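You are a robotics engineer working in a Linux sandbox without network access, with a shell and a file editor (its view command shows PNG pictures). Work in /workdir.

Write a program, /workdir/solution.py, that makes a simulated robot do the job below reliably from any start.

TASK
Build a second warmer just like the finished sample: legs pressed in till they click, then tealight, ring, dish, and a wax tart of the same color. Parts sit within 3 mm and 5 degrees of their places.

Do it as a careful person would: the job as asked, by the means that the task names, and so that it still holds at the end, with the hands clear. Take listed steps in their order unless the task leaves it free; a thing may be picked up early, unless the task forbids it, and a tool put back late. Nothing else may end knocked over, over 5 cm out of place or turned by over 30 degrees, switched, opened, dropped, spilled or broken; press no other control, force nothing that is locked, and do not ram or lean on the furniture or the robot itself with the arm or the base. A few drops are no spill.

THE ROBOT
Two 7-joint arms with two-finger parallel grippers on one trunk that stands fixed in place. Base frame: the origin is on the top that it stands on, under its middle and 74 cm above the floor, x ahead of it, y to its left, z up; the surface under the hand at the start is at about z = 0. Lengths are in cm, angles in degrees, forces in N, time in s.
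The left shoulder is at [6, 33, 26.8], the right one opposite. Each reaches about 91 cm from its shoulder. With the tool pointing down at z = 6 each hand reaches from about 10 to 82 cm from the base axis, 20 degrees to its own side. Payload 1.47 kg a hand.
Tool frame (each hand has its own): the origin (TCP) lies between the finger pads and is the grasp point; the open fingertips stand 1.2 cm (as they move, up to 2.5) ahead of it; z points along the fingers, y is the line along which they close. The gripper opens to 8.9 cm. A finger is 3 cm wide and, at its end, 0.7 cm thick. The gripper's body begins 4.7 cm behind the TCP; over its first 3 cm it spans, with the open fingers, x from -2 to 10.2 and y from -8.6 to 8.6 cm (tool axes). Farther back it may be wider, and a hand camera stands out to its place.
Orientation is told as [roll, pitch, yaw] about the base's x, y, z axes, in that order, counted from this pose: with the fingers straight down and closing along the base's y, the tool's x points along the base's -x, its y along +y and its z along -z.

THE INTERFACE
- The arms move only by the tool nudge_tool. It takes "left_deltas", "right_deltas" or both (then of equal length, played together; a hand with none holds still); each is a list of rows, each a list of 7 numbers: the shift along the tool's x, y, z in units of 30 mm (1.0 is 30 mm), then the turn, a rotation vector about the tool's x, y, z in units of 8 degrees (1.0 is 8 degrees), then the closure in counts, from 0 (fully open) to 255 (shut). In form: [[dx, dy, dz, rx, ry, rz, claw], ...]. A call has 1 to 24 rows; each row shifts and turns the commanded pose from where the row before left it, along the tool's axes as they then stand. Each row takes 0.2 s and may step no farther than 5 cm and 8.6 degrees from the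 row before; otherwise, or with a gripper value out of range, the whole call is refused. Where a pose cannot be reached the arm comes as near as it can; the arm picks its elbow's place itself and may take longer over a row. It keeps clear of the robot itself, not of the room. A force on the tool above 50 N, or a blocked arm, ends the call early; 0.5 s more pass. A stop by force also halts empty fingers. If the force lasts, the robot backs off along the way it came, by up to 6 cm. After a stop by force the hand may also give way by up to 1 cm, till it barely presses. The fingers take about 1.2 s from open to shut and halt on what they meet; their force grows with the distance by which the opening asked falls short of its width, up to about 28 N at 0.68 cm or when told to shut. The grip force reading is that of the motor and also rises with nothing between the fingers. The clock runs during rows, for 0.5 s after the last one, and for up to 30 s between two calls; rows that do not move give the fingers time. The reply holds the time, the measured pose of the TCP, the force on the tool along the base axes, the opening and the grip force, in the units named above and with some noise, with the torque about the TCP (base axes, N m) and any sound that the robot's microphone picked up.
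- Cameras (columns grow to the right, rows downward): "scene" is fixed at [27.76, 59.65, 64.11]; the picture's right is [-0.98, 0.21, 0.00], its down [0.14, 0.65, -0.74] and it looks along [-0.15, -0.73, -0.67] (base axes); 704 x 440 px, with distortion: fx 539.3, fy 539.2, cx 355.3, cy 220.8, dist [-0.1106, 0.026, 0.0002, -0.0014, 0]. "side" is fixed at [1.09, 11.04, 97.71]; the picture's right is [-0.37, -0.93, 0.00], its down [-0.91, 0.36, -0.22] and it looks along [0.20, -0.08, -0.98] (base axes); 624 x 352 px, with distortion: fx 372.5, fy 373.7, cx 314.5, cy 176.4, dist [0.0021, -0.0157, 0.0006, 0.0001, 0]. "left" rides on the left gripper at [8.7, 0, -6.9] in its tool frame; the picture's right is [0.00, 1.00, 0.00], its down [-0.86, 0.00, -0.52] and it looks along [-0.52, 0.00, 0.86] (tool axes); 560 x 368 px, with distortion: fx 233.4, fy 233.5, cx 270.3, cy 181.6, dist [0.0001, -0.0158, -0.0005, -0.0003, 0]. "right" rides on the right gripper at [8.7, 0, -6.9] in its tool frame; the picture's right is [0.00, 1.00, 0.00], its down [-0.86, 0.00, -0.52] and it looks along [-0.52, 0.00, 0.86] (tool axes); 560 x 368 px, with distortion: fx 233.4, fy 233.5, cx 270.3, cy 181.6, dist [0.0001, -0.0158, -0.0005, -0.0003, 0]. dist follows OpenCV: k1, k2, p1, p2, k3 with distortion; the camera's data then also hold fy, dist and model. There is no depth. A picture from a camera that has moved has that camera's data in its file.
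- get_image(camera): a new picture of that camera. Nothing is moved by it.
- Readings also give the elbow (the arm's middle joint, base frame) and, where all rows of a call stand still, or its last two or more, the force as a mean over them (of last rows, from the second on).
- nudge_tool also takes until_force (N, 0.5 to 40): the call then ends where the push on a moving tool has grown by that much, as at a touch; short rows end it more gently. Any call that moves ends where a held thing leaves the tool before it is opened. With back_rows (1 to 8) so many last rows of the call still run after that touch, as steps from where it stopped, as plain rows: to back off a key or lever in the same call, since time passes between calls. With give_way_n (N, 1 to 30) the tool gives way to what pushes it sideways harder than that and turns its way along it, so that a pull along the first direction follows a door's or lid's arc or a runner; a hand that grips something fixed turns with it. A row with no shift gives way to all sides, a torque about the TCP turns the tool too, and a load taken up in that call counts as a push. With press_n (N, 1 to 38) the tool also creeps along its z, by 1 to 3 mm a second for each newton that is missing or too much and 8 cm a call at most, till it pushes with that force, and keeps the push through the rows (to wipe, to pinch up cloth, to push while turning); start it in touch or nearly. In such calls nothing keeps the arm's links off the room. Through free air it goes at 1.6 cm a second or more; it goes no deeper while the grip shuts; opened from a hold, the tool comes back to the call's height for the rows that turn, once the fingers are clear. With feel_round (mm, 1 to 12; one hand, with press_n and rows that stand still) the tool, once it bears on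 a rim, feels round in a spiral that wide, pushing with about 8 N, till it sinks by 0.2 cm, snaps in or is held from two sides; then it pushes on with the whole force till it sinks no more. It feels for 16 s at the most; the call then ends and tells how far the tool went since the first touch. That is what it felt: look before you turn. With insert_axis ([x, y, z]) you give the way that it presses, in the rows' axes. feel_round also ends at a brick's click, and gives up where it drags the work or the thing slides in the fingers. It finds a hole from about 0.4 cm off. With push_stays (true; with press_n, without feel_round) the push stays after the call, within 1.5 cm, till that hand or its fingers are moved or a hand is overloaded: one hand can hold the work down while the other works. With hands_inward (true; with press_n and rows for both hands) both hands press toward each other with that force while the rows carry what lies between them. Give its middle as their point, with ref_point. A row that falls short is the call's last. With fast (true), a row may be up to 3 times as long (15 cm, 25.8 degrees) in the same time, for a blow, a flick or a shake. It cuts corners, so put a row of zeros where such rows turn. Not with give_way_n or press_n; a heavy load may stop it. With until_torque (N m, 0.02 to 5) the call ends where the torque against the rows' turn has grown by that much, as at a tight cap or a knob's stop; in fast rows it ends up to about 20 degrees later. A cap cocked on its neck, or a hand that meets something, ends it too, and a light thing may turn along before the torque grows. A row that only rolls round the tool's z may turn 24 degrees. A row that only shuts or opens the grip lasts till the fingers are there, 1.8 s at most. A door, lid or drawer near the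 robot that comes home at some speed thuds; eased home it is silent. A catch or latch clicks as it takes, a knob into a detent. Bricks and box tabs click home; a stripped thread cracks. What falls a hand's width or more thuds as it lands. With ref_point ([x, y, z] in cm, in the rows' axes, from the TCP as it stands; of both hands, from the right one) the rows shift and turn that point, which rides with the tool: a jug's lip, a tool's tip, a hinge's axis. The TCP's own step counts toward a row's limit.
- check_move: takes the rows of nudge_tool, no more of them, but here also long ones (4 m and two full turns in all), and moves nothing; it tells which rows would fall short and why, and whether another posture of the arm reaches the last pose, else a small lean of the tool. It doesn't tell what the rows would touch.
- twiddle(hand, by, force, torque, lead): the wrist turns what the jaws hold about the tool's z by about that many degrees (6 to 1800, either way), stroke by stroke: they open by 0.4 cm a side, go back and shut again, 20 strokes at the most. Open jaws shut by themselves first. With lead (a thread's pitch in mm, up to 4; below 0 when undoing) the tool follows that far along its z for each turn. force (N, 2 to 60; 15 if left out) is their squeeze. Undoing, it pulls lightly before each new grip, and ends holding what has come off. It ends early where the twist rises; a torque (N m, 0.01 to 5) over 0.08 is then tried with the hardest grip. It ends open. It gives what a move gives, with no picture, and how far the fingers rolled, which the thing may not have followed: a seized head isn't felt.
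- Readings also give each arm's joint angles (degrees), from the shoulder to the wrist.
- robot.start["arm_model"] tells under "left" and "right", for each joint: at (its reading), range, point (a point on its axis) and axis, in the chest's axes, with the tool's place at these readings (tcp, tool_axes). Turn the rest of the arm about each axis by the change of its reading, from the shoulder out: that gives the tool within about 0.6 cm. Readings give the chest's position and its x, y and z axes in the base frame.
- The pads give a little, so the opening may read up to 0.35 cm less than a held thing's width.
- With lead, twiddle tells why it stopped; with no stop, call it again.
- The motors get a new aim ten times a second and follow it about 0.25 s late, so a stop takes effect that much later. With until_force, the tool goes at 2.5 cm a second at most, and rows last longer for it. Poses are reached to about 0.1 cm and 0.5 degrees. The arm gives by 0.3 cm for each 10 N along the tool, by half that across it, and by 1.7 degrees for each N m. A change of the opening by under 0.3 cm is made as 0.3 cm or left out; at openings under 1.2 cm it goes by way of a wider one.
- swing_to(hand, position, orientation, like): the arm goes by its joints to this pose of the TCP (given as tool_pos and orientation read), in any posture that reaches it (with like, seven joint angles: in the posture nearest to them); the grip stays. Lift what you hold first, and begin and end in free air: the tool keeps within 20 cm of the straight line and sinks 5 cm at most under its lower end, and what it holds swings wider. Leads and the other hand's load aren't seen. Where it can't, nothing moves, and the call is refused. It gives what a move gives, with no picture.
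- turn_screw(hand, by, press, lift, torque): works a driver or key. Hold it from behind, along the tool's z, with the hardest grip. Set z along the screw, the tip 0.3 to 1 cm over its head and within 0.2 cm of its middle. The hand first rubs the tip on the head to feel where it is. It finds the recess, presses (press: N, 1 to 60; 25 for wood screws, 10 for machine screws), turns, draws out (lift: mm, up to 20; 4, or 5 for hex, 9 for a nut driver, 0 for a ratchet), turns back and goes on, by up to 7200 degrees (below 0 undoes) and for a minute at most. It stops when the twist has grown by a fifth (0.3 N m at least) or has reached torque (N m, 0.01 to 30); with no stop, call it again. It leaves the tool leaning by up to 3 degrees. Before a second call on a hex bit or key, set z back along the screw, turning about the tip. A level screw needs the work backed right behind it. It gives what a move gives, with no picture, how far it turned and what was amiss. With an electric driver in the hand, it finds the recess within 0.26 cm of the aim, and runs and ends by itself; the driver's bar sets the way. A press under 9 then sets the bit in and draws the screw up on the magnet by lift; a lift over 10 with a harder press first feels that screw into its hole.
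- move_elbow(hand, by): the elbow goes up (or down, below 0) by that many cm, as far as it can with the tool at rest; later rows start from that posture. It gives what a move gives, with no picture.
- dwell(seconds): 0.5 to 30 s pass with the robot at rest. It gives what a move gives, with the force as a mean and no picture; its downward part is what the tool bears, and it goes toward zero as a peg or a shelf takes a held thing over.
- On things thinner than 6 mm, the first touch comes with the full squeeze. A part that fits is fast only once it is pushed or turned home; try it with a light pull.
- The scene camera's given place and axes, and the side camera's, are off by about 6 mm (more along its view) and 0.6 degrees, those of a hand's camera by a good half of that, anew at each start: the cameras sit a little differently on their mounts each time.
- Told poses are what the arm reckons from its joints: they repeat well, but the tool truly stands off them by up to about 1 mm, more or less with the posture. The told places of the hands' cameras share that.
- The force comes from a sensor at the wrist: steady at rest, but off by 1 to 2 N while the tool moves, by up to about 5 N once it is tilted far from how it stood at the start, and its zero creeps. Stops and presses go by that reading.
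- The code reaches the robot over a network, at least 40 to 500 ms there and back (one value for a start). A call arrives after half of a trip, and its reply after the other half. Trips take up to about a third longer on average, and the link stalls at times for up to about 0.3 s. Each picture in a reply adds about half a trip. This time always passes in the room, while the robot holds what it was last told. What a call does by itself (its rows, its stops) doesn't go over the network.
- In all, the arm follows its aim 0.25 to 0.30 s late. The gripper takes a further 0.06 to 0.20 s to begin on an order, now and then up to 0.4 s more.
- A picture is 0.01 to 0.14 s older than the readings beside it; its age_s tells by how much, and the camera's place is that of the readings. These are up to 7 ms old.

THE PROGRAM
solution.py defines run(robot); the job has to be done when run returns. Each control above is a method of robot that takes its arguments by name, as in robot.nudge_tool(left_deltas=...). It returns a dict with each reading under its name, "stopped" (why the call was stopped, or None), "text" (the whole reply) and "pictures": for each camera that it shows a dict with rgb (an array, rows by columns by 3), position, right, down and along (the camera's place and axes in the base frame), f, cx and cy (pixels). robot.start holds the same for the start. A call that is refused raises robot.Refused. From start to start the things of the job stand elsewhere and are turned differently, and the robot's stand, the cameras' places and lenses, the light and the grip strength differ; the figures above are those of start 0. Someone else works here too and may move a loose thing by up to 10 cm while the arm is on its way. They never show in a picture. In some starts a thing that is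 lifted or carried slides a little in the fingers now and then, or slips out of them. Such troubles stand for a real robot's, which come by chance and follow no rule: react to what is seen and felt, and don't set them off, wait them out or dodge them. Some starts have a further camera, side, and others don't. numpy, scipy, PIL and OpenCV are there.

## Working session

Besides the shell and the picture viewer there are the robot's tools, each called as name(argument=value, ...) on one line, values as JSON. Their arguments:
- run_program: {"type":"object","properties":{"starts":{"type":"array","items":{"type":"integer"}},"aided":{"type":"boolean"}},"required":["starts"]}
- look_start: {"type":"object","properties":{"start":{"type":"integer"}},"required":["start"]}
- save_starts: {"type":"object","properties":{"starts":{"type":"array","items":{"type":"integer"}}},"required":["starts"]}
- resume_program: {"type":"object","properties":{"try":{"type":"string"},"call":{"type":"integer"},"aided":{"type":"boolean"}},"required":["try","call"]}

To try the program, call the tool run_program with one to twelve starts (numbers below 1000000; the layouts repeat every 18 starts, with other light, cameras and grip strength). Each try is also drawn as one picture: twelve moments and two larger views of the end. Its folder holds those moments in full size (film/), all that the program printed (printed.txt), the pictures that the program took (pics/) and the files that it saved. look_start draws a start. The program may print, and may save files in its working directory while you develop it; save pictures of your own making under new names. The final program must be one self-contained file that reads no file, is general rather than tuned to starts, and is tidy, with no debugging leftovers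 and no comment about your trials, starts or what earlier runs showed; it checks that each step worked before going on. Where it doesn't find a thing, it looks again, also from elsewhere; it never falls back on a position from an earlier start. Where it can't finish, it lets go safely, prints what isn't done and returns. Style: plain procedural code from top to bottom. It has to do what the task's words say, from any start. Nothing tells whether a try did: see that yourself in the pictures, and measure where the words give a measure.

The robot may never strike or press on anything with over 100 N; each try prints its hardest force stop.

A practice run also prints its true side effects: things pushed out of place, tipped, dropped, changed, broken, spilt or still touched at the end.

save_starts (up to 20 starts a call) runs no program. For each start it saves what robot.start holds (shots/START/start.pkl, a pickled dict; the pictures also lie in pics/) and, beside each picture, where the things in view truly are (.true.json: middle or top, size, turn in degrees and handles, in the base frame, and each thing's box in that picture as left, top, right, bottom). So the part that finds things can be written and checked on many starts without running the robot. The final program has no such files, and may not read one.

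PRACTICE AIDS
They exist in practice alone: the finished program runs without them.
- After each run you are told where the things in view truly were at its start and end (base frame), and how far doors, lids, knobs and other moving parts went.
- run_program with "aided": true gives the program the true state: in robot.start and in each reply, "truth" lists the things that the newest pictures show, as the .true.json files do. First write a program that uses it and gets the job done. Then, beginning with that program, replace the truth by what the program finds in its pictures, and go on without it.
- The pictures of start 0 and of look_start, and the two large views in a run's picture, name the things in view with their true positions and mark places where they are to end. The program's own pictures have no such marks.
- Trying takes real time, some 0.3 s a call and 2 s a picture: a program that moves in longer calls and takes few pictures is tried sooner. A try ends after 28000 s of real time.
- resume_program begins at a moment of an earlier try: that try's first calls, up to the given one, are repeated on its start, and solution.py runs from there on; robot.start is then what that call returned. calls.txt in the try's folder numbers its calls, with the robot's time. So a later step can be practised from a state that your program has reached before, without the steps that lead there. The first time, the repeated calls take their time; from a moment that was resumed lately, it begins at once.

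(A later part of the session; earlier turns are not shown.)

```bash
cd /workdir; sed -n 400,800p dev/p4_job.py; cat dev/p9_dev.py
```

```text
def close_on(kind, hand, held, tool):
    """Have a last look at the part, and shut the fingers on it.  Gives its pose."""
    pose = chain(tool, held)
    quality, seen = fit(EDGES[kind], [look(hand)], [pose], leeway(kind, pose))
    note("pregrasp", kind, quality, seen[0], truth=kind)  # dev
    if quality < 0.45:
        give_up(hand, tool, f"the {kind} is no longer where it was")
    if not is_upright(pose):
        pose = lying(seen[0], seen[1][:, 2])
    else:
        pose = seen if kind == "ring" else (seen[0], pose[1])
    tool = off_the_table(chain(pose, inverse(held)), opening(hand))
    move(hand, [backed(tool, 4.5 if kind == "leg" else 2.5)], 2.0, until_force=6)
    if now.reading["stopped"] or lower(hand, tool, 4, 0.6) > 0.3:
        give_up(hand, tool, f"the fingers did not get round the {kind}")
    set_opening(hand, 0)
    return pose


def lift(kind, hand, pose):
    """Check that the fingers hold the part, which is at this pose, and lift it clear."""
    if abs(opening(hand) - PARTS[kind].width) > 0.35:
        give_up(hand, measured(hand), f"the fingers did not close on the {kind}")
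    now.load = SimpleNamespace(kind=kind, hand=hand, pose=chain(inverse(measured(hand)), pose), source=pose, awkward=False)
    now.on_warmer = False
    now.standing = [leg for leg in now.standing if kind != "leg" or gap(leg, pose[0]) > 2]
    now.sightings[kind] = [other for other in now.sightings[kind] if gap(other, middle_of(kind, pose)) > 2.5]
    move(hand, [raised(now.aim[hand], 3.0)], 1.5)
    check_load()


def drag_clear(hand, pose, pictures):
    """Slide a lying leg, held by its end, toward where there is most room round it."""
    def cost(way):
        swept = place(pose, np.outer((1, 3, 5, 7, 9), UP))[:, None] * [1, 1, 0] + np.outer((2, 3.5, 5, 6.5), way)
        risk = hazard(hand, (tool[0] + 4.5 * way, tool[1]), 3.0, obstacles()[obstacles()[:, 2] > 3.5])
        return 20 * clutter(pictures, swept + 0.7 * UP).mean() + risk

    tool = now.aim[hand]
    way = min(map(heading, range(0, 360, 30)), key=cost)
    move(hand, [(tool[0] + 4.5 * way + 0.1 * UP, tool[1])], 0.5, until_force=6)
    note("drag", way, opening(hand), measured(hand)[0] - tool[0])  # dev
    now.sightings["leg"].insert(0, (middle_of("leg", pose) + measured(hand)[0] - tool[0]) * [1, 1, 0])
    let_go(hand, 1.5)


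def pick_up(kind):
    """Find a loose part and take it; a leg that lies too near to something is dragged clear first."""
    for _ in range(3):
        pose, pictures = find_part(kind)
        hand, held, tool, firm = choose_grip(kind, pose, pictures)
        pose = close_on(kind, hand, held, tool)
        if firm:
            lift(kind, hand, pose)
            return
        drag_clear(hand, pose, pictures)
    raise Setback(f"the {kind} could not be got clear")


def check_load():
    """Where the load is gone from the fingers, note where to look for it."""
    load = now.load
    if load and opening(load.hand) < PARTS[load.kind].width - 0.6:
        now.load, below = None, measured(load.hand)[0] * [1, 1, 0]
        now.sightings[load.kind].insert(0, below)
        now.drops.append((load.kind, below))
        now.on_warmer = load.kind != "leg" and gap(below, now.base[0]) < 8
        if load.kind == "leg" and is_upright(load.source) and gap(below, load.source[0]) < 1:
            now.standing.append(load.source[0])
        raise Setback(f"the {load.kind} slipped out of the fingers")


def carry_to(choices):
    """Carry the load to just over the best of these places that is in reach."""
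    hover = PARTS[now.load.kind].hover
    for _, hand, hole, angle, tool in shortlist(choices):
        if go_to(hand, raised(tool, hover), [raised(tool, -0.8)]):
            return hole, angle, tool
    return None


def line_up(hole, angle):
    """Bring the load exactly over its seat, and give the tool's pose for the seated part."""
    hand, kind = now.load.hand, now.load.kind
    for _ in range(3):
        picture = look(hand)
        tool = chain(seat_pose(kind, hole, angle), inverse(now.load.pose))
        if not measure_work(picture):
            give_up(hand, tool, "the warmer is no longer where it was")
        tool = chain(seat_pose(kind, hole, angle), inverse(now.load.pose))
        off = gap(tool[0], picture.tool[0]) + 5 * np.linalg.norm(spin_between(tool[1], picture.tool[1]))
        move(hand, [raised(tool, PARTS[kind].hover)])
        check_load()
        if off < 0.6:
            return tool
    give_up(hand, tool, f"the {kind} could not be lined up")


def let_go(hand, wider):
    """Open the fingers a little, and draw the hand up and away."""
    now.load = None
    set_opening(hand, min(opening(hand) + wider, FULL_OPENING))
    move(hand, [backed(now.aim[hand], 1.5)], 0.5)
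    move(hand, [raised(backed(now.aim[hand], 3.5), 4.0)])


def feel_in(tool):
    """Lower the load until it rests in its seat; where it meets a rim first, try a little to each side."""
    hand, kind = now.load.hand, now.load.kind
    for radius, way in [(0, 0)] + list(product((0.13, 0.26), (0, 180, 90, 270))):
        goal = tool[0] + radius * heading(tool_yaw(tool[1]) + way), tool[1]
        move(hand, [raised(goal, 1.6)], 0.6, until_force=4)
        left = lower(hand, raised(goal, -0.6), 3, 2.2) - 0.6
        note("feel", kind, radius, way, "left", left, bool(now.reading["stopped"]), "off", (measured(hand)[0] - goal[0])[:2])  # dev
        check_load()
        if not now.reading["stopped"] or left > 2:
            break
        if left < 0.42 or now.clicked:
            return
        move(hand, [raised(now.aim[hand], 0.8)], 0.4)
    move(hand, [raised(now.aim[hand], PARTS[kind].hover)], 2.0)
    now.load.awkward = kind == "tealight"
    give_up(hand, tool, f"the {kind} did not go into its seat")


def press(hand, deepest):
    """Press straight down until there is a click, then ease off.  The arm bends aside under the
    load, so each step steers it back."""
    start, at_rest = measured(hand), np.array(now.reading[hand + "_ft_force"])
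    shift, twist = np.zeros(3), np.zeros(3)
    for _ in range(25):
        (position, axes), force = measured(hand), now.reading[hand + "_ft_force"] - at_rest
        if now.clicked or force[2] > 42 or start[0][2] - position[2] > deepest:
            break
        step = np.r_[(start[0] - position + 0.015 * force)[:2], -0.17]
        swing = 0.7 * spin_between(axes, start[1])
        nudge(hand, step, swing)
        shift, twist = shift + step, twist + swing
    note("press", _, position - start[0], "F", force, now.clicked)  # dev
    nudge(hand, (measured(hand)[0] - start[0]) * UP - shift, -twist)


def press_on_shoulder(hole):
    """Take a leg that stands in its hole by its pin, and press it home with the fingertips."""
    held = (LEG_SHOULDER + 0.45 + tip_length(0.6)) * UP, tool_axes(180)
    choices = []
    for hand, angle in product(HANDS, range(0, 360, 15)):
        tool = chain(seat_pose("leg", hole, angle), inverse(held))
        choices.append((hazard(hand, tool, 3.2, obstacles(without=tool[0])) + effort(hand, tool), hand, angle, tool))
    for _, hand, angle, tool in shortlist(choices):
        if go_to(hand, raised(tool, 4.0), [raised(tool, -1.5)]):
            set_opening(hand, 3.2)
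            measure_work(look(hand))
            lower(hand, chain(seat_pose("leg", hole, angle), inverse(held)), 3, 1.0)
            set_opening(hand, 0)
            has_pin = opening(hand) > 0.25
            note("pin", opening(hand))  # dev
            if has_pin:
                press(hand, 1.0)
            let_go(hand, 2.6)
            if not has_pin:
                now.filled.remove(hole)
                now.sightings["leg"].insert(0, now.base[0])
                raise Setback("the leg did not stay in its hole")
            return


def press_leg_in(hole, tool):
    hand = now.load.hand
    feel_in(tool)
    press(hand, 0.45)
    now.filled.append(hole)
    let_go(hand, 2.0)


def set_on_seat(tool):
    """Lower the load onto its seat and let go.  Where the fingers meet the warmer first, as they do
    in the dish, the load is let go from there."""
    hand, kind = now.load.hand, now.load.kind
    short = max(0, FINGER_STOP.get(kind, 0) - lowest_tip(tool, opening(hand)))
    move(hand, [raised(tool, max(12.0 - PARTS[kind].seat, 3.5))], 2.0)
    check_load()
    feel_in(raised(tool, short))
    move(hand, [raised(now.aim[hand], 0.35 if short and kind == "tart" else 0.05)], 0.2)
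    now.on_warmer = True
    let_go(hand, 0.35 if kind == "tart" else 0.7)


def set_down():
    """Put the load on a bare place of the table."""
    hand, kind = now.load.hand, now.load.kind
    choice = carry_to(spare_places(hand, kind, now.load.pose))
    if not choice:
        raise Setback(f"there is no place to set the {kind} down")
    pose = chain(choice[2], now.load.pose)
    look(hand)
    tool = off_the_table(chain(pose, inverse(now.load.pose)), opening(hand))
    left = lower(hand, raised(tool, -0.2), 3, 1.5)
    note("set down", kind, "left", left, pose[0])  # dev
    check_load()
    if left > 0.7:
        give_up(hand, tool, f"something lies where the {kind} was to be set down")
    now.sightings[kind].insert(0, middle_of(kind, pose) * [1, 1, 0])
    now.spares.append(now.sightings[kind][0])
    if kind == "leg" and is_upright(pose):
        now.standing.append(pose[0])
    let_go(hand, 1.2)


def inspect(kind, view_cost):
    """Look at a part on the warmer: gives how well it was seen, its pose, and whether it sits right."""
    picture = look_at(seat_pose(kind)[0] + PARTS[kind].height * UP, 22, HANDS, view_cost)
    now.placed.append(kind)
    measure_work(picture)
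    now.placed.pop()
    seat = seat_pose(kind)
    quality, pose = fit(EDGES[kind], [picture], [seat], (0.3, 0.3, 0.1, 5, 5, 3 * (kind == "ring")))
    tilt = np.degrees(np.arccos(min(pose[1][2, 2], 1)))
    note("seated", kind, quality, pose[0] - seat[0], tilt, pose[0], truth=kind)  # dev
    in_place = gap(pose[0], seat[0]) < 0.3 and pose[0][2] < seat[0][2] + 0.35 and tilt < 5
    return quality, pose, quality > 0.45 and (in_place or kind == "tart")


def install_leg(count):
    """Go on until this many legs have clicked home."""
    if len(now.filled) < count:
        hole, _, tool = fetch("leg")
        press_leg_in(hole, tool)
    if not now.clicked:
        press_on_shoulder(now.filled[-1])
    if not now.clicked:
        raise Setback("the leg did not click")


def fetch(kind):
    """Bring a part over its seat, by way of the table where one grip will not do."""
    for _ in range(4):
        if now.lost:
            find_work()
        if not now.load:
            pick_up(kind)
        now.clicked = False
        choice = not now.load.awkward and carry_to(seat_choices(now.load.hand, kind, now.load.pose))
        if choice:
            return choice[0], choice[1], line_up(*choice[:2])
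        set_down()
    raise Setback(f"the {kind} could not be brought to the warmer")


def take_back(kind, pose):
    """Take a part that does not sit right off the warmer, with the fingers between the legs."""
    held = held_pose(kind, 0)
    choices = [choice for hand in HANDS for choice in seat_choices(hand, kind, held)]
    for _, hand, _, angle, _ in shortlist([(cost + effort(hand, tool), hand, *rest, tool) for cost, hand, *rest, tool in choices]):
        axes = pose[1] @ turn("z", angle) if kind == "ring" else seat_pose(kind, None, angle)[1]
        tool = chain((pose[0], axes), inverse(held))
        if go_to(hand, raised(tool, PARTS[kind].hover), [tool]):
            set_opening(hand, PARTS[kind].gape)
            lift(kind, hand, close_on(kind, hand, held, tool))
            return


def install(kind):
    """Put a part on its seat, unless it has dropped there, and look whether it sits right."""
    if not now.on_warmer:
        set_on_seat(fetch(kind)[2])
    for view_cost in (effort, at_wind(90), at_wind(270)):
        quality, pose, sits = inspect(kind, view_cost)
        if sits:
            now.placed.append(kind)
            now.on_warmer = False
            return
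        if now.lost:
            find_work()
    if quality > 0.45:
        take_back(kind, pose)
    else:
        now.on_warmer = False
        now.sightings[kind].append(now.base[0])
    raise Setback(f"the {kind} did not sit right")


def slide_tart(position, way):
    """Slide the tart along the floor of the dish, with the shut fingertips resting on its top."""
    top, balls = position + (PARTS["tart"].height + tip_length(0)) * UP, obstacles(without=position)
    tools = [(hand, (top, tool_axes(yaw))) for hand, yaw in product(HANDS, range(0, 360, 15))]
    for _, hand, tool in shortlist([(hazard(hand, tool, 0, balls) + effort(hand, tool), hand, tool) for hand, tool in tools]):
        if go_to(hand, raised(tool, 3.0), [raised(tool, -0.8)]):
            set_opening(hand, 0)
            lower(hand, raised(tool, -0.5), 2, 1.2)
            touched = now.reading["stopped"]
            if touched:
                play(hand, [[0, 0, 0, 0, 0, 0, now.claw[hand]]] * 3, press_n=2.5)
                now.aim[hand] = measured(hand)
                move(hand, [(now.aim[hand][0] + way, now.aim[hand][1])], 0.06, press_n=2.5)
                now.aim[hand] = measured(hand)
            move(hand, [raised(now.aim[hand], 4.0)], 1.0)
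            set_opening(hand, 5.0)
            return
    raise Setback("no hand can reach the tart")


def center_tart():
    """See to it that the tart stands in the middle, both of the dish and of the whole warmer."""
    for view_cost in (effort, effort, at_wind(90), effort):
        picture = look_at(seat_pose("tart")[0] + PARTS["tart"].height * UP, 18, HANDS, view_cost)
        if not measure_work(picture):
            find_work()
            continue
        now.base = fit(work_edges(with_dish=False), [picture], [now.base], (0.3, 0.3, 0.1, 0, 0, 2))[1]
        (_, dish), (quality, tart) = (fit(EDGES[kind], [picture], [seat_pose(kind)], (0.5, 0.5, 0, 0, 0, 0), 15)
                                      for kind in ("dish", "tart"))
        way = ((now.base[0] + dish[0]) / 2 - tart[0]) * [1, 1, 0]
        note("center", quality, "dish", (dish[0] - now.base[0])[:2], "tart", (tart[0] - now.base[0])[:2], np.linalg.norm(way))  # dev
        if quality > 0.4 and np.linalg.norm(way) < 0.14:
            return
        if quality > 0.4:
            slide_tart(tart[0], way)
    raise Setback("the tart is not in the middle of the dish")


def recover():
    """Come to a state from which the next try can begin."""
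    for hand in set(HANDS) - now.parked:
        now.aim[hand] = measured(hand)
        if not now.load or now.load.hand != hand:
            set_opening(hand, max(opening(hand) + 0.8, 3.2))
        if now.aim[hand][0][2] < 20:
            move(hand, [raised(now.aim[hand], 5.0)], 1.5)


def persist(step, *arguments):
    """Do a step, trying again after each setback, and tell whether it was done."""
    for attempt in range(8):
        try:
            if attempt:
                recover()
            check_load()
            step(*arguments)
            return True
        except (Setback, now.robot.Refused) as setback:
            print(f"Setback: {setback}.")
    return False


def put_away():
    """Be rid of the load: on a bare place, or else straight down from where the hand is."""
    hand = now.load.hand
    try:
        set_down()
    except Setback:
        if now.load:
            position, axes = measured(hand)
            now.aim[hand] = position, axes
            lower(hand, off_the_table((position * [1, 1, 0], axes), opening(hand)), 3, 3.0)
            let_go(hand, 1.2)


def tidy_up():
    recover()
    if now.load:
        put_away()
    for hand in HANDS:
        park(hand)


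def run(robot):
    vars(now).update(robot=robot, reading=robot.start, claw=dict.fromkeys(HANDS, 0), parked=set(), calibrated=set(),
                     mount=dict.fromkeys(HANDS, np.zeros(6)), base=None, lost=True, wax=None, surveys=0, failures=[],
                     searched=[], drops=[], spares=[],
                     filled=[], placed=[], load=None, on_warmer=False, clicked=False)
    now.aim = {hand: measured(hand) for hand in HANDS}
    for hand in HANDS:
        move(hand, [raised(now.aim[hand], max(0, 36 - now.aim[hand][0][2]))])
    steps = [("finding the parts", get_ready)] + [(f"leg {count}", install_leg, count) for count in (1, 2, 3)]
    steps += [(kind, install, kind) for kind in ("tealight", "ring", "dish", "tart")] + [("centering the tart", center_tart)]
    while steps and persist(*steps[0][1:]):
        steps.pop(0)
    persist(tidy_up)
    print("Not done: " + ", ".join(step[0] for step in steps) + "." if steps else "The warmer is built.")


import pickle, time, traceback
_shots=[]; _truth=[None]
_NAME={'base':'warmer base','ring':'warmer ring','dish':'warmer dish','tealight':'tall tealight','tart':'pink wax tart','leg':'brass leg','lying':'brass leg'}
def note(*a,truth=None):
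    def f(x):
        if isinstance(x,(float,np.floating)): return f'{x:.2f}'
        if isinstance(x,np.ndarray): return '['+' '.join(f'{v:.2f}' for v in x.ravel())+']'
        return str(x)
    extra=''
    if truth and _truth[0]:
        ref=[x for x in a if isinstance(x,np.ndarray) and x.shape==(3,)][-1]
        ts=[t for t in _truth[0] if t['name']==_NAME[truth]]
        if ts:
            t=min(ts,key=lambda t:gap(t['centre'],ref)); foot=np.array(t['centre'])-[0,0,t['size'][2]/2*(truth!='lying')]
            extra=f" | err {f(ref-foot)} tilt {t['tilt']} yaw {(t['yaw']+90)%120:.0f}"
    with open('log.txt','a') as o: print(f"{now.reading['t']:.0f} #{len(_shots)-1}",*map(f,a),extra,file=o)
def take_picture(hand):
    r=now.robot.get_image(camera=hand); d=dict(r['pictures'][hand]); d['rgb']=np.array(d['rgb'])
    d.update(hand=hand,tool=measured(hand),opening=opening(hand),truth=r.get('truth'),mount=now.mount[hand].copy(),t=now.reading['t'],base=now.base,filled=list(now.filled),placed=list(now.placed),load=now.load and (now.load.kind,now.load.pose),wax=getattr(now,'wax',None))
    _shots.append(d); _truth[0]=r.get('truth')
    return develop(hand,d,d['tool'],d['opening'])
_run=run; _print=print
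def print(*a,**k):
    if 'file' not in k: note('PRINT',*a)
    _print(*a,**k)
def run(robot):
    try: _run(robot)
    finally:
        with open('data.pkl','wb') as o: pickle.dump(_shots,o)
        note('cpu',time.process_time())
_play=play; _calls=[0]
def play(hand,rows,**o):
    r=_play(hand,rows,**o)
    with open('moves.txt','a') as f: _print(f"{r['t']:.1f}",hand,len(rows),o,r[hand+'_tool_pos'],r[hand+'_orientation'],'F',r[hand+'_ft_force'],'w',r[hand+'_gripper_width'],'q56',*[round(v) for v in r[hand+'_joint angles'][4:6]],'el',round(r[hand+'_elbow'][2]),r.get('heard') or '',r['stopped'] or '',file=f)
    return r
def vnote(*a):
    with open('moves.txt','a') as f: _print(f"{now.reading['t']:.1f}",*[np.round(x,1) if isinstance(x,(float,np.ndarray)) else x for x in a],file=f)

_play2=play; _rng=[None]
def play(hand,rows,**o):
    load=now.load
    if _DROP and load and load.hand==hand and not o and any(rows[0][:6]):
        if _rng[0] is None: _rng[0]=np.random.default_rng(int(abs(now.sample[0]*1000+now.base[0][1]*1e5)))
        if not hasattr(load,'drop_at'):
            p,n,lo,hi=_DROP.get(load.kind,(0,0,1,2))
            load.drop_at=int(_rng[0].integers(lo,hi)) if _rng[0].random()<p and sum(k==load.kind for k,_ in now.drops)<n else 10**9
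        if load.drop_at<len(rows) or (load.drop_at<1000 and getattr(load,'lined',0)):
            k=min(load.drop_at,len(rows)-1,20); claw=int(np.interp(opening(hand)+0.9,[0,0.8,1.89,5.41,7.21,8.87],[255,230,200,100,50,0]))
            _play2(hand,rows[:k]+[r[:6]+[claw] for r in rows[k:k+3]]); r=_play2(hand,[[0]*6+[claw]]*2+[[0]*6+[255]]*8)
            note('FORCED DROP',load.kind,measured(hand)[0]); r['stopped']='forced drop'; _after(load.kind,hand); return r
        load.drop_at-=len(rows)
    return _play2(hand,rows,**o)
_line_up=line_up
def line_up(*a):
    now.load.lined=1
    return _line_up(*a)

def _after(kind,hand):
    if not _truth[0]: return
    now.robot.dwell(seconds=2.5); seen={}
    for cam in ('scene',hand):
        for t in now.robot.get_image(camera=cam).get('truth') or []:
            if t['name'].endswith(kind if kind!='tart' else 'wax tart') and (kind!='leg' or t['tilt']>3): seen[str(t['centre'])]=t
    note('DROP ended',*[f"{t['name'][:6]} {np.round(np.array(t['centre'])-now.base[0]*[1,1,0],1)} tilt {t['tilt']};" for t in seen.values()])
```

```bash
cd /workdir; cat dev/p2_see.py; cat dev/lab.py; cat dev/lg2.sh dev/flags.sh dev/ed.py dev/build.py
```

```text
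# ---------------------------------------------------------------- pictures

def take_picture(hand):
    shot = now.robot.get_image(camera=hand)["pictures"][hand]
    return develop(hand, shot, measured(hand), opening(hand))


def develop(hand, shot, tool, width):
    """Tell a picture's colors relative to the table's wood, and mask the hand's own fingers."""
    rgb = cv2.GaussianBlur(np.asarray(shot["rgb"], np.float32), (0, 0), 0.7) + 2
    axes = np.array([shot["right"], shot["down"], shot["along"]], float).T
    picture = SimpleNamespace(
        hand=hand, tool=tool, told=(np.array(shot["position"], float), axes),
        focal=np.array([shot["f"], shot.get("fy", shot["f"])]), middle=np.array([shot["cx"], shot["cy"]]),
        lens=shot.get("dist", [0] * 5), clear=np.ones(rgb.shape[:2], np.float32))
    half, tip = width / 2, tip_length(width)
    finger = [(half - 0.1, tip), (half + 0.8, tip), (half + 1.5, tip - 2), (half - 0.1, tip - 4.6), (half + 1.9, tip - 4.6)]
    link = [(half + 0.6, tip - 3.6), (half + 2.2, tip - 3.6), (half / 2 + 5.5, -4.7), (half / 2 + 0.8, -4.7)]
    for side in (-1, 1):
        for depth, section in ((1.65, finger), (1.4, link)):
            cover(picture, place(tool, [(x, side * y, z) for x in (-depth, depth) for y, z in section]))
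    picture.clear[-22:] = 0
    red, green, blue = np.moveaxis(rgb, 2, 0)
    wood = (picture.clear > 0) & (np.abs(blue / red - 0.74) < 0.16) & (np.abs((red + blue) / green - 1.9) < 0.14)
    wood = wood if wood.sum() > 2000 else picture.clear > 0
    picture.glare = ramp(rgb.max(2), 245, 253) * ramp(rgb.min(2), 205, 230)
    level = np.median(green[wood])
    red, green, blue = (color / np.median(color[wood] / green[wood]) / level for color in (red, green, blue))
    picture.light, picture.blue, picture.rose = (red + green + blue) / 3, blue - red, red + blue - 2 * green
    return picture


def camera_pose(picture, mount=None):
    mount = now.mount[picture.hand] if mount is None else mount
    return chain(picture.told, (mount[:3], spin(mount[3:])))


def project(picture, points, mount=None):
    """Pixels at which the points are seen; points beside or behind the lens land far outside."""
    position, axes = camera_pose(picture, mount)
    local = (points - position) @ axes
    x, y = (np.clip(local[..., k] / np.maximum(local[..., 2], 0.01), -2, 2) for k in (0, 1))
    k1, k2, p1, p2, k3 = picture.lens
    square = np.minimum(x * x + y * y, 3)
    radial = 1 + square * (k1 + square * (k2 + square * k3))
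    bent = (x * radial + 2 * p1 * x * y + p2 * (square + 2 * x * x),
            y * radial + 2 * p2 * x * y + p1 * (square + 2 * y * y))
    return np.stack(bent, -1) * picture.focal + picture.middle


def cover(picture, points):
    hull = cv2.convexHull(np.round(project(picture, points)).astype(np.int32))
    cv2.fillConvexPoly(picture.clear, hull, 0)


def pick(image, pixels):
    """The image's values at these pixels, 0 outside."""
    grid = pixels.reshape(len(pixels), -1, 2).astype(np.float32)
    return cv2.remap(image, grid, None, cv2.INTER_LINEAR).reshape(pixels.shape[:-1])


def ramp(values, low, high):
    return np.clip((values - low) / (high - low), 0, 1)


def channel(picture, name):
    """An image of the picture by name; the kinds of surface are told from 0 to 1."""
    if not hasattr(picture, name):
        setattr(picture, name, np.float32(surface(picture, name)))
    return getattr(picture, name)


def surface(picture, name):
    blue, rose = picture.blue / (picture.light + 0.03), picture.rose / (picture.light + 0.03)
    if name == "tint":
        return (picture.blue * now.wax[0] + picture.rose * now.wax[1]) / np.hypot(*now.wax)
    if name == "wax":
        alike = ramp(np.hypot(blue - now.wax[0], rose - now.wax[1]) / np.hypot(*now.wax), 0.8, 0.45)
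        return np.maximum(alike, 0.6 * picture.glare)
    if name == "vivid":
        grey = np.clip(blue, -0.05, 0.3)
        return ramp(np.hypot(blue - grey, rose - 0.25 * grey), 0.1, 0.22)
    if name == "colored":
        return np.maximum(channel(picture, "vivid"), 0.6 * picture.glare)
    if name == "brass":
        return ramp(-blue, 0.15, 0.35) * ramp(-rose, 0.03, 0.1)
    if name == "grey":
        return ramp(blue, 0.04, 0.12) * (1 - channel(picture, "vivid"))
    if name == "bare":
        return cv2.erode(cv2.blur(channel(picture, "wood"), (3, 3)), np.ones((5, 5)))
    if name == "wood":
        return ramp(np.hypot(blue + 0.04, rose), 0.18, 0.11) * ramp(blue, 0.11, 0.06) * ramp(picture.light, 0.15, 0.3)
    wood = channel(picture, "wood") + 1e-3
    around = cv2.blur(picture.light * wood, (61, 61)) / cv2.blur(wood, (61, 61))
    if name == "dark":
        return np.maximum(channel(picture, "grey"), ramp(picture.light / around, 0.5, 0.3)) * ramp(picture.light / around, 1.1, 0.9)
    return channel(picture, "grey") * ramp(picture.light / around, 0.95, 1.15)


# ---------------------------------------------------------------- searching from afar

def disc(inner, outer):
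    reach = int(outer / CELL) + 1
    radius = CELL * np.hypot(*np.mgrid[-reach:reach + 1, -reach:reach + 1])
    kernel = ramp(radius, outer + CELL / 2, outer - CELL / 2) * ramp(radius, inner - CELL / 2, inner + CELL / 2)
    return np.float32(kernel / kernel.sum())


def grid_around(middle, reach):
    xs, ys = (np.arange(max(low, centre - reach), min(high, centre + reach), CELL)
              for centre, (low, high) in zip(middle, WORK_AREA))
    return np.stack(np.meshgrid(xs, ys, [0.0], indexing="ij"), -1)[:, :, 0]


def likeness(picture, zones, grid):
    """How well each place of the grid shows these zones, and how much the picture's say counts there."""
    score, say = 1.0, 1.0
    for height in {zone[0] for zone in zones}:
        pixels = project(picture, grid + height * UP)
        clear = pick(picture.clear, pixels)
        for _, inner, outer, name, low, high in (zone for zone in zones if zone[0] == height):
            kernel = disc(inner or -1, outer)
            seen = cv2.filter2D(clear, -1, kernel)
            share = cv2.filter2D(pick(channel(picture, name), pixels) * clear, -1, kernel) / (seen + 1e-3)
            score, say = score * ramp(share, low, high), np.minimum(say, ramp(seen, 0.5, 0.9))
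    sight = camera_pose(picture)[0] - grid
    return score, say * (sight[..., 2] / np.linalg.norm(sight, axis=-1)) ** 4


def spot(name, pictures, middle=(35, 0), reach=100):
    """Places on the table where the pictures show this look, as (score, position), best first."""
    grid = grid_around(middle, reach)
    if min(grid.shape[:2]) < 3:
        return []
    scores, says = np.array([likeness(picture, LOOKS[name], grid) for picture in pictures]).swapaxes(0, 1)
    if len(pictures) > 1:
        scores = ndimage.maximum_filter(scores, (1, 3, 3))
    score = ndimage.gaussian_filter((scores * says).sum(0) / (says.sum(0) + 0.15), 1.0)
    peaks = np.argwhere((score == ndimage.maximum_filter(score, 9)) & (score > 0.08))
    return sorted(((score[i, j], grid[i, j]) for i, j in peaks), key=lambda peak: -peak[0])


def brass_bar(picture, middle, reach):
    """The ends of the longest streak of brass near this place, taken to lie on the table, or None."""
    grid = grid_around(middle, reach) + 0.7 * UP
    brass = pick(channel(picture, "brass") * picture.clear, project(picture, grid))
    offsets, bars = np.moveaxis(np.mgrid[-18:19, -18:19] * CELL, 0, -1), []
    for angle in range(0, 180, 3):
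        along, across = (np.abs(offsets @ heading(angle + side)[:2]) for side in (0, 90))
        core, flanks = (along < 4.2) & (across < 0.45), (along < 5.4) & (np.abs(across - 1.3) < 0.35)
        score = cv2.filter2D(brass, -1, np.float32(core / core.sum() - flanks / flanks.sum()))
        bars.append((score.max(), angle, grid.reshape(-1, 3)[score.argmax()]))
    score, angle, position = max(bars, key=lambda bar: bar[0])
    note("bar", score, angle, position)  # dev
    return position + np.outer([-4.2, 4.2], heading(angle)) if score > 0.25 else None


def cross_bars(pictures, bars):
    """The middle and the direction of a rod that two pictures show as these streaks."""
    eyes = [camera_pose(picture)[0] for picture in pictures]
    normals = [unit(np.cross(*(bar - eye))) for eye, bar in zip(eyes, bars)]
    direction = unit(np.cross(*normals))
    sights = [np.cross(normal, bar.mean(0) - eye) for normal, bar, eye in zip(normals, bars, eyes)]
    planes = np.array(normals + [0.2 * unit(sight) for sight in sights])
    return np.linalg.lstsq(planes, (planes * (eyes + eyes)).sum(1), rcond=None)[0], direction


def clutter(pictures, points, name="bare"):
    """For each point just over the table: 1 where no picture shows bare wood behind it."""
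    bare, seen = 0.0, 0.0
    for picture in pictures:
        pixels = project(picture, points)
        clear = pick(picture.clear, pixels)
        bare, seen = np.maximum(bare, clear * pick(channel(picture, name), pixels)), np.maximum(seen, clear)
    return (1 - bare) * (0.3 + 0.7 * seen)


def map_bulky_things(pictures, known):
    """For each cell of the table, its distance from big things that are none of the known ones."""
    grid = grid_around((35, 0), 100)
    cores = ndimage.distance_transform_edt(clutter(pictures, grid + 0.5 * UP, "wood") > 0.6) * CELL > 3.4
    for position in known:
        cores &= np.linalg.norm(grid[..., :2] - position[:2], axis=-1) > 6.5
    labels, count = ndimage.label(ndimage.distance_transform_edt(~cores) * CELL < 4)
    taken = np.zeros(cores.shape, np.uint8)
    for label in range(1, count + 1):
        cv2.fillConvexPoly(taken, cv2.convexHull(np.int32(np.argwhere(labels == label)[:, ::-1])), 1)
    return (ndimage.distance_transform_edt(1 - taken) - ndimage.distance_transform_edt(taken)) * CELL


def wax_color(pictures, position):
    """The color of the tart at this position, from where it shows most clearly."""
    points = np.vstack([circle(radius, 0) for radius in (0.3, 0.6, 0.9)]) + position
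    colors = []
    for picture in pictures:
        pixels = project(picture, points)
        pixels = pixels[(pick(picture.clear, pixels) > 0.9) & (pick(channel(picture, "vivid"), pixels) > 0.5)]
        if len(pixels) > 100:
            light = pick(picture.light, pixels) + 0.03
            colors.append([np.median(pick(image, pixels) / light) for image in (picture.blue, picture.rose)])
    colors.sort(key=lambda color: -np.hypot(color[0] - 0.2, color[1] - 0.05))
    return np.median(colors[:3], axis=0) if colors else None


# ---------------------------------------------------------------- measuring from near

def circle(radius, height):
    angles = np.linspace(0, 2 * np.pi, 60, endpoint=False)
    return np.stack([radius * np.cos(angles), radius * np.sin(angles), np.full(60, height)], 1)


def cylinder(radius, bottom, top):
    return np.vstack([circle(radius, bottom), circle(radius, top)])


def outline(picture, pose, points):
    """Points along the outline of a convex body as the picture sees it: in the body's frame,
    as pixels, and the outward normals there."""
    pixels = project(picture, place(pose, points))
    order = cv2.convexHull(np.float32(pixels), returnPoints=False)[:, 0]
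    order = np.r_[order, order[0]]
    sides = np.diff(pixels[order], axis=0)
    lengths = np.linalg.norm(sides, axis=1) + 1e-6
    way = np.r_[0, np.cumsum(np.minimum(lengths, 25))]
    count = int(np.clip(way[-1] / 2.5, 8, 160))
    along = np.interp((np.arange(count) + 0.5) / count * way[-1], way, np.arange(len(way)))
    index, share = along.astype(int), (along % 1)[:, None]
    marks = points[order[index]] * (1 - share) + points[order[index + 1]] * share
    normals = sides[index] @ [[0, -1], [1, 0]] / lengths[index, None]
    return marks, project(picture, place(pose, marks)), normals


def visible_marks(picture, edges, pose):
    """For each edge, the marks on it that the picture can see.  Later solids hide earlier edges."""
    eye = place(inverse(pose), camera_pose(picture)[0])
    found, solids = [], []
    for edge in edges[::-1]:
        circles = [circle(*level) + edge.at for level in edge.profile]
        pieces = [outline(picture, pose, np.vstack(circles[k:k + 2])) for k in range(max(len(circles) - 1, 1))]
        marks, pixels, normals = (np.vstack(column) for column in zip(*pieces))
        facing = ((marks - edge.at) * (eye - marks))[:, :2].sum(1)
        keep = (pick(picture.clear, pixels + 2 * normals) > 0.99) & (facing * edge.side >= 0)
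        for margin, bodies in ((-0.3, pieces if len(pieces) > 1 else []), (2.0, solids)):
            for _, border, outward in bodies:
                keep &= (pixels @ outward.T - (border * outward).sum(1)).max(1) > margin
        solids += pieces if edge.solid else []
        if keep.any() and edge.weight:
            found.append(SimpleNamespace(picture=picture, edge=edge, marks=marks[keep], pixels=pixels[keep],
                                         normals=normals[keep]))
    return found


def contrast(run, offsets):
    """How sharply the run's channel steps the right way at its marks, moved by each of the offsets."""
    image, pixels = channel(run.picture, run.edge.channel), run.pixels[:, None] + offsets
    across = 0.75 * run.normals[:, None]
    step = pick(image, pixels - across) - pick(image, pixels + across)
    return run.edge.sign * step if run.edge.sign else np.abs(step)


def pull_in(runs, reach):
    """The shift in the picture that lays the marks best on its edges, and how well they lie then."""
    shifts = np.mgrid[-reach:reach + 1, -reach:reach + 1].reshape(2, -1).T
    weight = sum(run.edge.weight * len(run.marks) for run in runs) + 10
    score = sum(run.edge.weight * np.tanh(contrast(run, shifts) / 0.07).sum(0) for run in runs) / weight
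    score = score - 0.1 * (shifts ** 2).sum(1) / reach ** 2
    return np.max(score), shifts[np.argmax(score)]


def trace(run, shift, reach):
    """Find the true edge next to each mark of the run."""
    steps = np.arange(-reach, reach + 0.1, 0.5)
    strength = contrast(run, shift + steps[:, None] * run.normals[:, None])
    best = np.clip(np.argmax(strength * np.exp(-0.5 * (steps / reach) ** 2), 1), 1, len(steps) - 2)
    before, peak, after = (strength[np.arange(len(best)), best + k] for k in (-1, 0, 1))
    way = steps[best] + 0.5 * np.clip(0.5 * (after - before) / np.maximum(2 * peak - before - after, 1e-6), -1, 1)
    run.found = run.pixels + shift + way[:, None] * run.normals
    run.trust = ramp(peak, 0.015, 0.06) * (np.abs(way) < reach - 0.5)


def fit(edges, pictures, guesses, spread, reach=12):
    """Lay a body's edges on the pictures, beginning from the likeliest of the guessed poses.
    Gives the share of the edges that were found, and the pose."""
    guesses = sorted(guesses, key=lambda guess: -pull_in(visible_marks(pictures[-1], edges, guess), reach)[0])
    return max((refine(edges, pictures, guess, spread, reach) for guess in guesses[:3]), key=lambda result: result[0])


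def fit_any_turn(edges, pictures, guesses, spread):
    """The same for a body with holes or legs that may be turned any way round its axis."""
    round_edges = [edge for edge in edges if not any(edge.at[:2])]
    other_edges = [edge for edge in edges if any(edge.at[:2])]
    _, (position, axes) = fit(round_edges, pictures, guesses, spread)
    turned = [(position, axes @ turn("z", angle)) for angle in range(0, 360, 4)]
    best = max(turned, key=lambda pose: pull_in(visible_marks(pictures[-1], other_edges, pose), 2)[0])
    return refine(edges, pictures, best, spread, 3)


def refine(edges, pictures, guess, spread, reach, calibrate=False):
    """spread tells how far the guess may be off: three shifts and three turns, by the base axes.
    With calibrate, the mount of the pictures' camera is fitted too."""
    scale = np.r_[spread[:3], np.radians(spread[3:]), calibrate * MOUNT_SPREAD, np.full(len(edges), 0.4)]
    values, free = np.zeros(len(scale)), np.flatnonzero(scale)

    def pose_at(values):
        change = values[:6] * scale[:6]
        return guess[0] + change[:3], spin(change[3:]) @ guess[1]

    def misses(values):
        pose, change = pose_at(values), values * scale
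        mount = change[6:12] if calibrate else None
        return np.concatenate([((project(run.picture, place(pose, run.marks), mount) - run.found) * run.normals).sum(1)
                               + change[12 + edges.index(run.edge)] for run in runs])

    for window in (5, 4, 3, 2, 2):
        runs = []
        for picture in pictures:
            seen = visible_marks(picture, edges, pose_at(values))
            shift = pull_in(seen, reach)[1] if window == 5 else np.zeros(2)
            for run in seen:
                trace(run, shift, window)
            runs += seen
        if not runs:
            return 0.0, guess
        trust = np.concatenate([run.trust * run.edge.weight for run in runs])
        miss = misses(values)
        slopes = np.stack([(misses(values + 1e-3 * np.eye(len(scale))[k]) - miss) / 1e-3 for k in free], 1)
        step = np.zeros(len(free))
        for slack in np.array([100, 1, 0.5, 0.3, 0.2, 0.2]) * window:
            weighted = slopes.T * trust / (1 + ((miss + slopes @ step) / slack) ** 2)
            step = -np.linalg.solve(weighted @ slopes + np.eye(len(free)), weighted @ miss + values[free])
        values[free] += step
        values[12:] = np.clip(values[12:], -2, 2)
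        if calibrate:
            now.mount[pictures[0].hand] = values[6:12] * scale[6:12]
    now.swell = values[12:] * 0.4  # dev
    weights, off_axis = (np.concatenate([np.full(len(run.marks), value(run.edge)) for run in runs])
                         for value in (lambda edge: edge.weight, lambda edge: any(edge.at[:2])))
    found = trust * (np.abs(misses(values)) < 0.9)
    shares = [found[group].sum() / (weights[group].sum() + 5) for group in (off_axis, ~off_axis) if group.any()]
    return float(min(found.sum() / (weights.sum() + 5), 1.5 * min(shares))), pose_at(values)


def look(hand):
    """Take a picture.  Where the hand holds a part, see how that sits by now, and blank it out."""
    picture, load = take_picture(hand), now.load
    if load and load.hand == hand:
        part, expected = PARTS[load.kind], chain(picture.tool, load.pose)
        guesses = [raised(expected, -slide) for slide in np.arange(0, part.depth + 0.5, 0.4)]
        spread = {"leg": (0.07, 0.07, 0.4, 1, 1, 0), "ring": (0.3, 0.3, 0.3, 3, 3, 4)}.get(load.kind, (0.05, 0.05, 0.4, 0, 0, 0))
        quality, pose = fit(EDGES[load.kind], [picture], guesses, spread, 4)
        note("load", load.kind, quality, pose[0] - expected[0], "in tool", chain(inverse(picture.tool), pose)[0], pose[0], truth=load.kind)  # dev
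        if quality > 0.4:
            load.pose = chain(inverse(picture.tool), pose)
        cover(picture, place(pose, cylinder(part.radius + 0.2, 0, part.height)))
    return picture
import sys,os; sys.path.insert(0,'/workdir/dev')
from ds import *
exec(compile(''.join(open(f'/workdir/dev/{n}.py').read() for n in ('p0_head','p1_motion','p2_see','p3_plan','p4_job') if os.path.exists(f'/workdir/dev/{n}.py')),'sol','exec'))
np.set_printoptions(precision=2,suppress=True,linewidth=170)
NAME={'base':'warmer base','ring':'warmer ring','dish':'warmer dish','tealight':'tall tealight','tart':'pink wax tart','sample':'sample warmer'}
def reset():
    now.mount={}; now.failures=[]; now.load=None; now.searched=[]; now.drops=[]; now.spares=[]
    for h in HANDS: now.mount[h]=np.zeros(6)
    now.wax=np.array([-0.03,0.38])
def dv(d):
    p=develop(d['hand'],d,d['tool'],d['opening']); p.rgb=d['rgb']; p.raw=d; return p
def tpose(t):
    return np.array([*t['centre'][:2],t['centre'][2]-t['size'][2]/2]),turn('z',t['yaw']+90)
def overlay(p,edges,pose,n=400,pad=1.3):
    runs=visible_marks(p,edges,pose)
    if not runs: return np.zeros((n,n,3),np.uint8)
    px=np.vstack([r.pixels for r in runs]); c=(px.min(0)+px.max(0))/2; r=(px.max(0)-px.min(0)).max()/2*pad+3; k=n/2/r
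    M=np.array([[1/k,0,c[0]-r],[0,1/k,c[1]-r]]); im=cv2.warpAffine(p.rgb[...,::-1].copy(),M,(n,n),flags=cv2.INTER_CUBIC|cv2.WARP_INVERSE_MAP)
    for run in runs:
        trace(run,np.zeros(2),2)
        for q,f,t in zip(run.pixels,run.found,run.trust):
            cv2.circle(im,tuple(np.round((q-c+r)*k*4).astype(int)),5,(0,255,0),-1,cv2.LINE_AA,2)
            if t>0.3: cv2.circle(im,tuple(np.round((f-c+r)*k*4).astype(int)),4,(0,0,255),-1,cv2.LINE_AA,2)
    return im
reset()
import pickle
def shots(run): return pickle.load(open(f'/workdir/runs/{run}/data.pkl','rb'))
def state(d):
    now.mount[d['hand']]=d['mount']; now.base=d['base']; now.filled=d['filled']; now.placed=d['placed']
    if d['wax'] is not None: now.wax=d['wax']
    return dv(d)
def grey(a): return cv2.cvtColor(np.uint8(np.clip(a,0,1)*255),cv2.COLOR_GRAY2BGR)
def note(*a,truth=None): pass
def world(run,i,first=0):
    "state of the program at picture i, with the survey that begins at picture `first`"
    D=shots(run); now.overview=[state(d) for d in D[first:first+8]]
    now.sample=spot('sample',now.overview)[0][1]; now.base=D[i]['base']; now.filled=D[first]['filled']
    now.standing=[p for s,p in spot('leg',now.overview) if s>0.3 and is_loose(p,'leg')]
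    now.bulk=map_bulky_things(now.overview,[now.sample,now.base[0]])
    for d in D[:i+1]: now.mount[d['hand']]=d['mount']
    p=state(D[i]); now.parked=set(HANDS)-{p.hand}; now.aim={p.hand:p.tool}; now.calibrated=set(HANDS); return p
#!/bin/bash
# lg2.sh run [max lines] : the story of a run from its first drop on
grep -E "DROP|fallen|grip |PRINT|set down|feel|press|drag|pin |survey|in base.* 0\.[5-9][0-9] \[| work 0\.[0-5]|seated|center" /workdir/runs/$1/log.txt | sed 's/  | err/ err/; s/PRINT Setback://; s/ tilt 0 yaw.*//; s/\(survey\).*\(standing [0-9]\).*/\1 \2/; s/\([^0-9]\)0\.\([0-9][0-9]\)/\1.\2/g; s/ off \[.*//' | cut -c1-${W:-150} | awk "/${3:-DROP|slipped}/{p=1} p" | head -${2:-30}
#!/bin/bash
# flags.sh RUNPREFIX : oddities per run
for d in /workdir/runs/$1*; do
python3 - $d <<'PY'
import sys,re
d=sys.argv[1]; q6=[];el=[];q5=[]; bl=0; sh=0
for l in open(d+'/moves.txt'):
    m=re.search(r'q56 (\S+) (\S+) el (\S+)',l)
    if m: q5.append(abs(int(m[1]))); q6.append(int(m[2])); el.append(int(m[3]))
    bl+='blocked' in l or 'above 50' in l
    sh+='fall short' in l
L=open(d+'/log.txt').read()
feel=len(re.findall(r'feel \w+ 0\.\d',L)); F=[float(x) for x in re.findall(r'press \d+ .*? F \[\S+ \S+ (\S+)\]',L)]
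print(d.split('/')[-1],'q6min',min(q6),'q5max',max(q5),'elmin',min(el),'blocked',bl,'short',sh,'extra feels',feel,'surveys',L.count(' survey '),'setdowns',L.count('set down'),'press',F,'center',re.findall(r'center.* (\S+) $',L,re.M))
PY
done
P0,P1,P2,P3,P4,P9=[f'/workdir/dev/{n}.py' for n in ('p0_head','p1_motion','p2_see','p3_plan','p4_job','p9_dev')]
def sub(p,a,b,n=1):
    s=open(p).read(); assert a in s,(p,a); open(p,'w').write(s.replace(a,b) if n==0 else s.replace(a,b,n))
def redef(p,name,new):
    "replace one top-level function"
    import re
    s=open(p).read(); m=re.search(r'^def '+name+r'\(.*?(?=^\S|\Z)',s,re.S|re.M) 
    a=s.index('def '+name+'('); rest=s[a:]; m=re.search(r'\n\n\n(?=\S)',rest); b=a+m.start()+1 if m else len(s)
    open(p,'w').write(s[:a]+(new.strip('\n')+'\n' if new.strip() else '')+(s[b:] if new.strip() else s[b+2:]))
import sys,re
parts=['p0_head','p1_motion','p2_see','p3_plan','p4_job']
s=''.join(open(f'/workdir/dev/{n}.py').read() for n in parts)
if 'final' in sys.argv: s=''.join(l for l in s.splitlines(True) if not l.rstrip().endswith('# dev'))
else:
    s+=open('/workdir/dev/p9_dev.py').read()+'\n_DROP={}\n'+'\n'.join(sys.argv[1:])+'\n'
compile(s,'solution.py','exec'); open('/workdir/solution.py','w').write(s); print(len(s.splitlines()),'lines')
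```

```bash
cd /workdir; ls runs | tail -20; tail -30 runs/032_start30/log.txt | cut -c1-170; tail -12 runs/032_start30/moves.txt | cut -c1-220
```

```text
027_start21
027_start26
027_start29
028_start21
028_start23
028_start38
028_start44
029_start21
030_start18
030_start19
030_start22
030_start24
030_start25
031_start19
032_start19
032_start27
032_start28
032_start30
032_start31
032_start32
310 #34 load leg 0.81 [0.02 -0.02 0.01] in tool [1.78 0.02 7.38] [14.29 -17.72 5.12]  | err [-0.01 -0.02 0.02] tilt 1 yaw 119
310 #34 work 0.96 [16.94 -15.25 0.05] 102.11  | err [0.04 -0.05 0.05] tilt 0 yaw 102
317 #34 feel leg 0 0 left 0.19 True off [-0.01 0.02] 
322 #34 press 6 [-0.12 0.01 -0.24] F [-4.80 -1.10 19.80] True 
329 #35 recognize tealight 0.86 [21.28 2.80 0.00]  | err [-0.02 -0.00 -0.05] tilt 0 yaw 54
332 #35 grip tealight right cost 1.81 yaw -120.00 lean 0.00 crowd 0.00 at [0.40 -0.00 3.42] True 
333 #36 pregrasp tealight 0.79 [21.27 2.73 0.00]  | err [-0.03 -0.07 -0.05] tilt 0 yaw 54
345 #37 load tealight 0.81 [0.00 -0.01 -0.08] in tool [-0.43 -0.06 3.53] [16.94 -15.34 13.16]  | err [0.04 -0.14 -0.09] tilt 0 yaw 96
345 #37 work 0.96 [16.90 -15.22 0.03] 101.92  | err [0.00 -0.02 0.03] tilt 0 yaw 102
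355 #37 feel tealight 0 0 left 0.03 True off [0.03 0.02] 
363 #38 work 0.89 [16.91 -15.22 0.05] 102.15  | err [0.01 -0.02 0.05] tilt 0 yaw 102
363 #38 seated tealight 0.90 [-0.02 0.12 -0.02] 2.83 [16.89 -15.10 1.68]  | err [-0.11 0.00 0.03] tilt 0 yaw 96
366 #39 recognize ring 0.85 [22.54 -30.29 0.65]  | err [-0.06 0.01 -0.05] tilt 9 yaw 23
372 #39 PRINT Setback: no hand can reach the ring. 
383 #40 recognize ring 0.81 [22.67 -30.39 0.67]  | err [0.07 -0.09 -0.03] tilt 9 yaw 23
383 #40 PRINT Setback: no hand can reach the ring. 
388 #41 recognize ring 0.82 [22.66 -30.35 0.66]  | err [0.06 -0.05 -0.04] tilt 9 yaw 23
388 #41 PRINT Setback: no hand can reach the ring. 
393 #42 recognize ring 0.82 [22.67 -30.37 0.70]  | err [0.07 -0.07 0.00] tilt 9 yaw 23
393 #42 PRINT Setback: no hand can reach the ring. 
398 #43 recognize ring 0.83 [22.67 -30.38 0.68]  | err [0.07 -0.08 -0.02] tilt 9 yaw 23
398 #43 PRINT Setback: no hand can reach the ring. 
403 #44 recognize ring 0.81 [22.71 -30.37 0.68]  | err [0.11 -0.07 -0.02] tilt 9 yaw 23
403 #44 PRINT Setback: no hand can reach the ring. 
408 #45 recognize ring 0.81 [22.68 -30.39 0.71]  | err [0.08 -0.09 0.01] tilt 9 yaw 23
408 #45 PRINT Setback: no hand can reach the ring. 
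413 #46 recognize ring 0.82 [22.68 -30.35 0.68]  | err [0.08 -0.05 -0.02] tilt 9 yaw 23
413 #46 PRINT Setback: no hand can reach the ring. 
427 #46 PRINT Not done: ring, dish, tart, centering the tart. 
427 #46 cpu 25.19 
413.4 check left route [ 23.  -28.   11.1] -216.6 [15, 15, 15, 11] left hand would fall short: row 3, 4, 5, 6 (row 3: the arm would meet the other arm; short by 2.2 cm and 26.0 degrees; no clear posture reaches the last 
413.4 check left route [ 24.3 -31.   11.2] 82.8 [15, 15, 15, 15, 11] left hand would fall short: row 4, 5, 6, 7 (row 4: the arm would meet the other arm; short by 2.3 cm and 40.0 degrees; no clear posture reaches the las
413.4 check left route [ 21.5 -27.4  10.9] -6.8 [14, 15, 15, 15, 15, 11] left hand would fall short: row 5, 6, 7, 8 (row 5: the arm would meet the other arm; short by 3.8 cm and 43.0 degrees; no clear posture reaches the
413.4 check left route [ 19.8 -27.6  10.6] -157.2 [15, 15, 11] left hand would fall short: row 2, 3, 4, 5 (row 2: the arm would meet the other arm; short by 3.7 cm and 34.0 degrees; no clear posture reaches the last pose
413.4 check left route [ 23.  -28.   11.1] -36.6 [14, 15, 15, 15, 15, 11] left hand would fall short: row 5, 6, 7, 8 (row 5: the arm would meet the other arm; short by 3.2 cm and 56.0 degrees; no clear posture reaches th
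413.4 check left route [ 24.3 -31.   11.2] -97.2 [15, 15, 11] left hand would fall short: row 2, 3, 4, 5 (row 2: the arm would meet the other arm; short by 2.3 cm and 19.0 degrees; no clear posture reaches the last pose 
415.2 left 1 {} [24.0, -28.08, 12.31] [0.0, 0.1, -119.9] F [0.1, 0.0, -0.3] w 8.88 q56 7 62 el 46  
416.6 left 4 {} [24.05, -28.01, 17.29] [0.1, 0.0, -120.0] F [0.0, 0.1, -0.4] w 8.88 q56 17 70 el 47  
416.6 check left route [12. 80. 33.] -105.0 [17, 20, 24, 27, 30, 33, 33] every row is in reach
422.9 left 24 {} [13.48, 67.09, 30.79] [0.2, -0.3, -106.9] F [0.2, -0.3, -0.2] w 8.88 q56 -66 141 el 27  
424.9 left 3 {} [12.03, 80.05, 32.6] [0.3, 0.0, -105.1] F [0.1, -0.1, 0.0] w 8.88 q56 -85 139 el 31  
425.7 left 1 {} [12.04, 79.96, 33.01] [-0.3, 0.0, -105.1] F [0.2, -0.3, -0.1] w 8.88 q56 -84 139 el 31  
```

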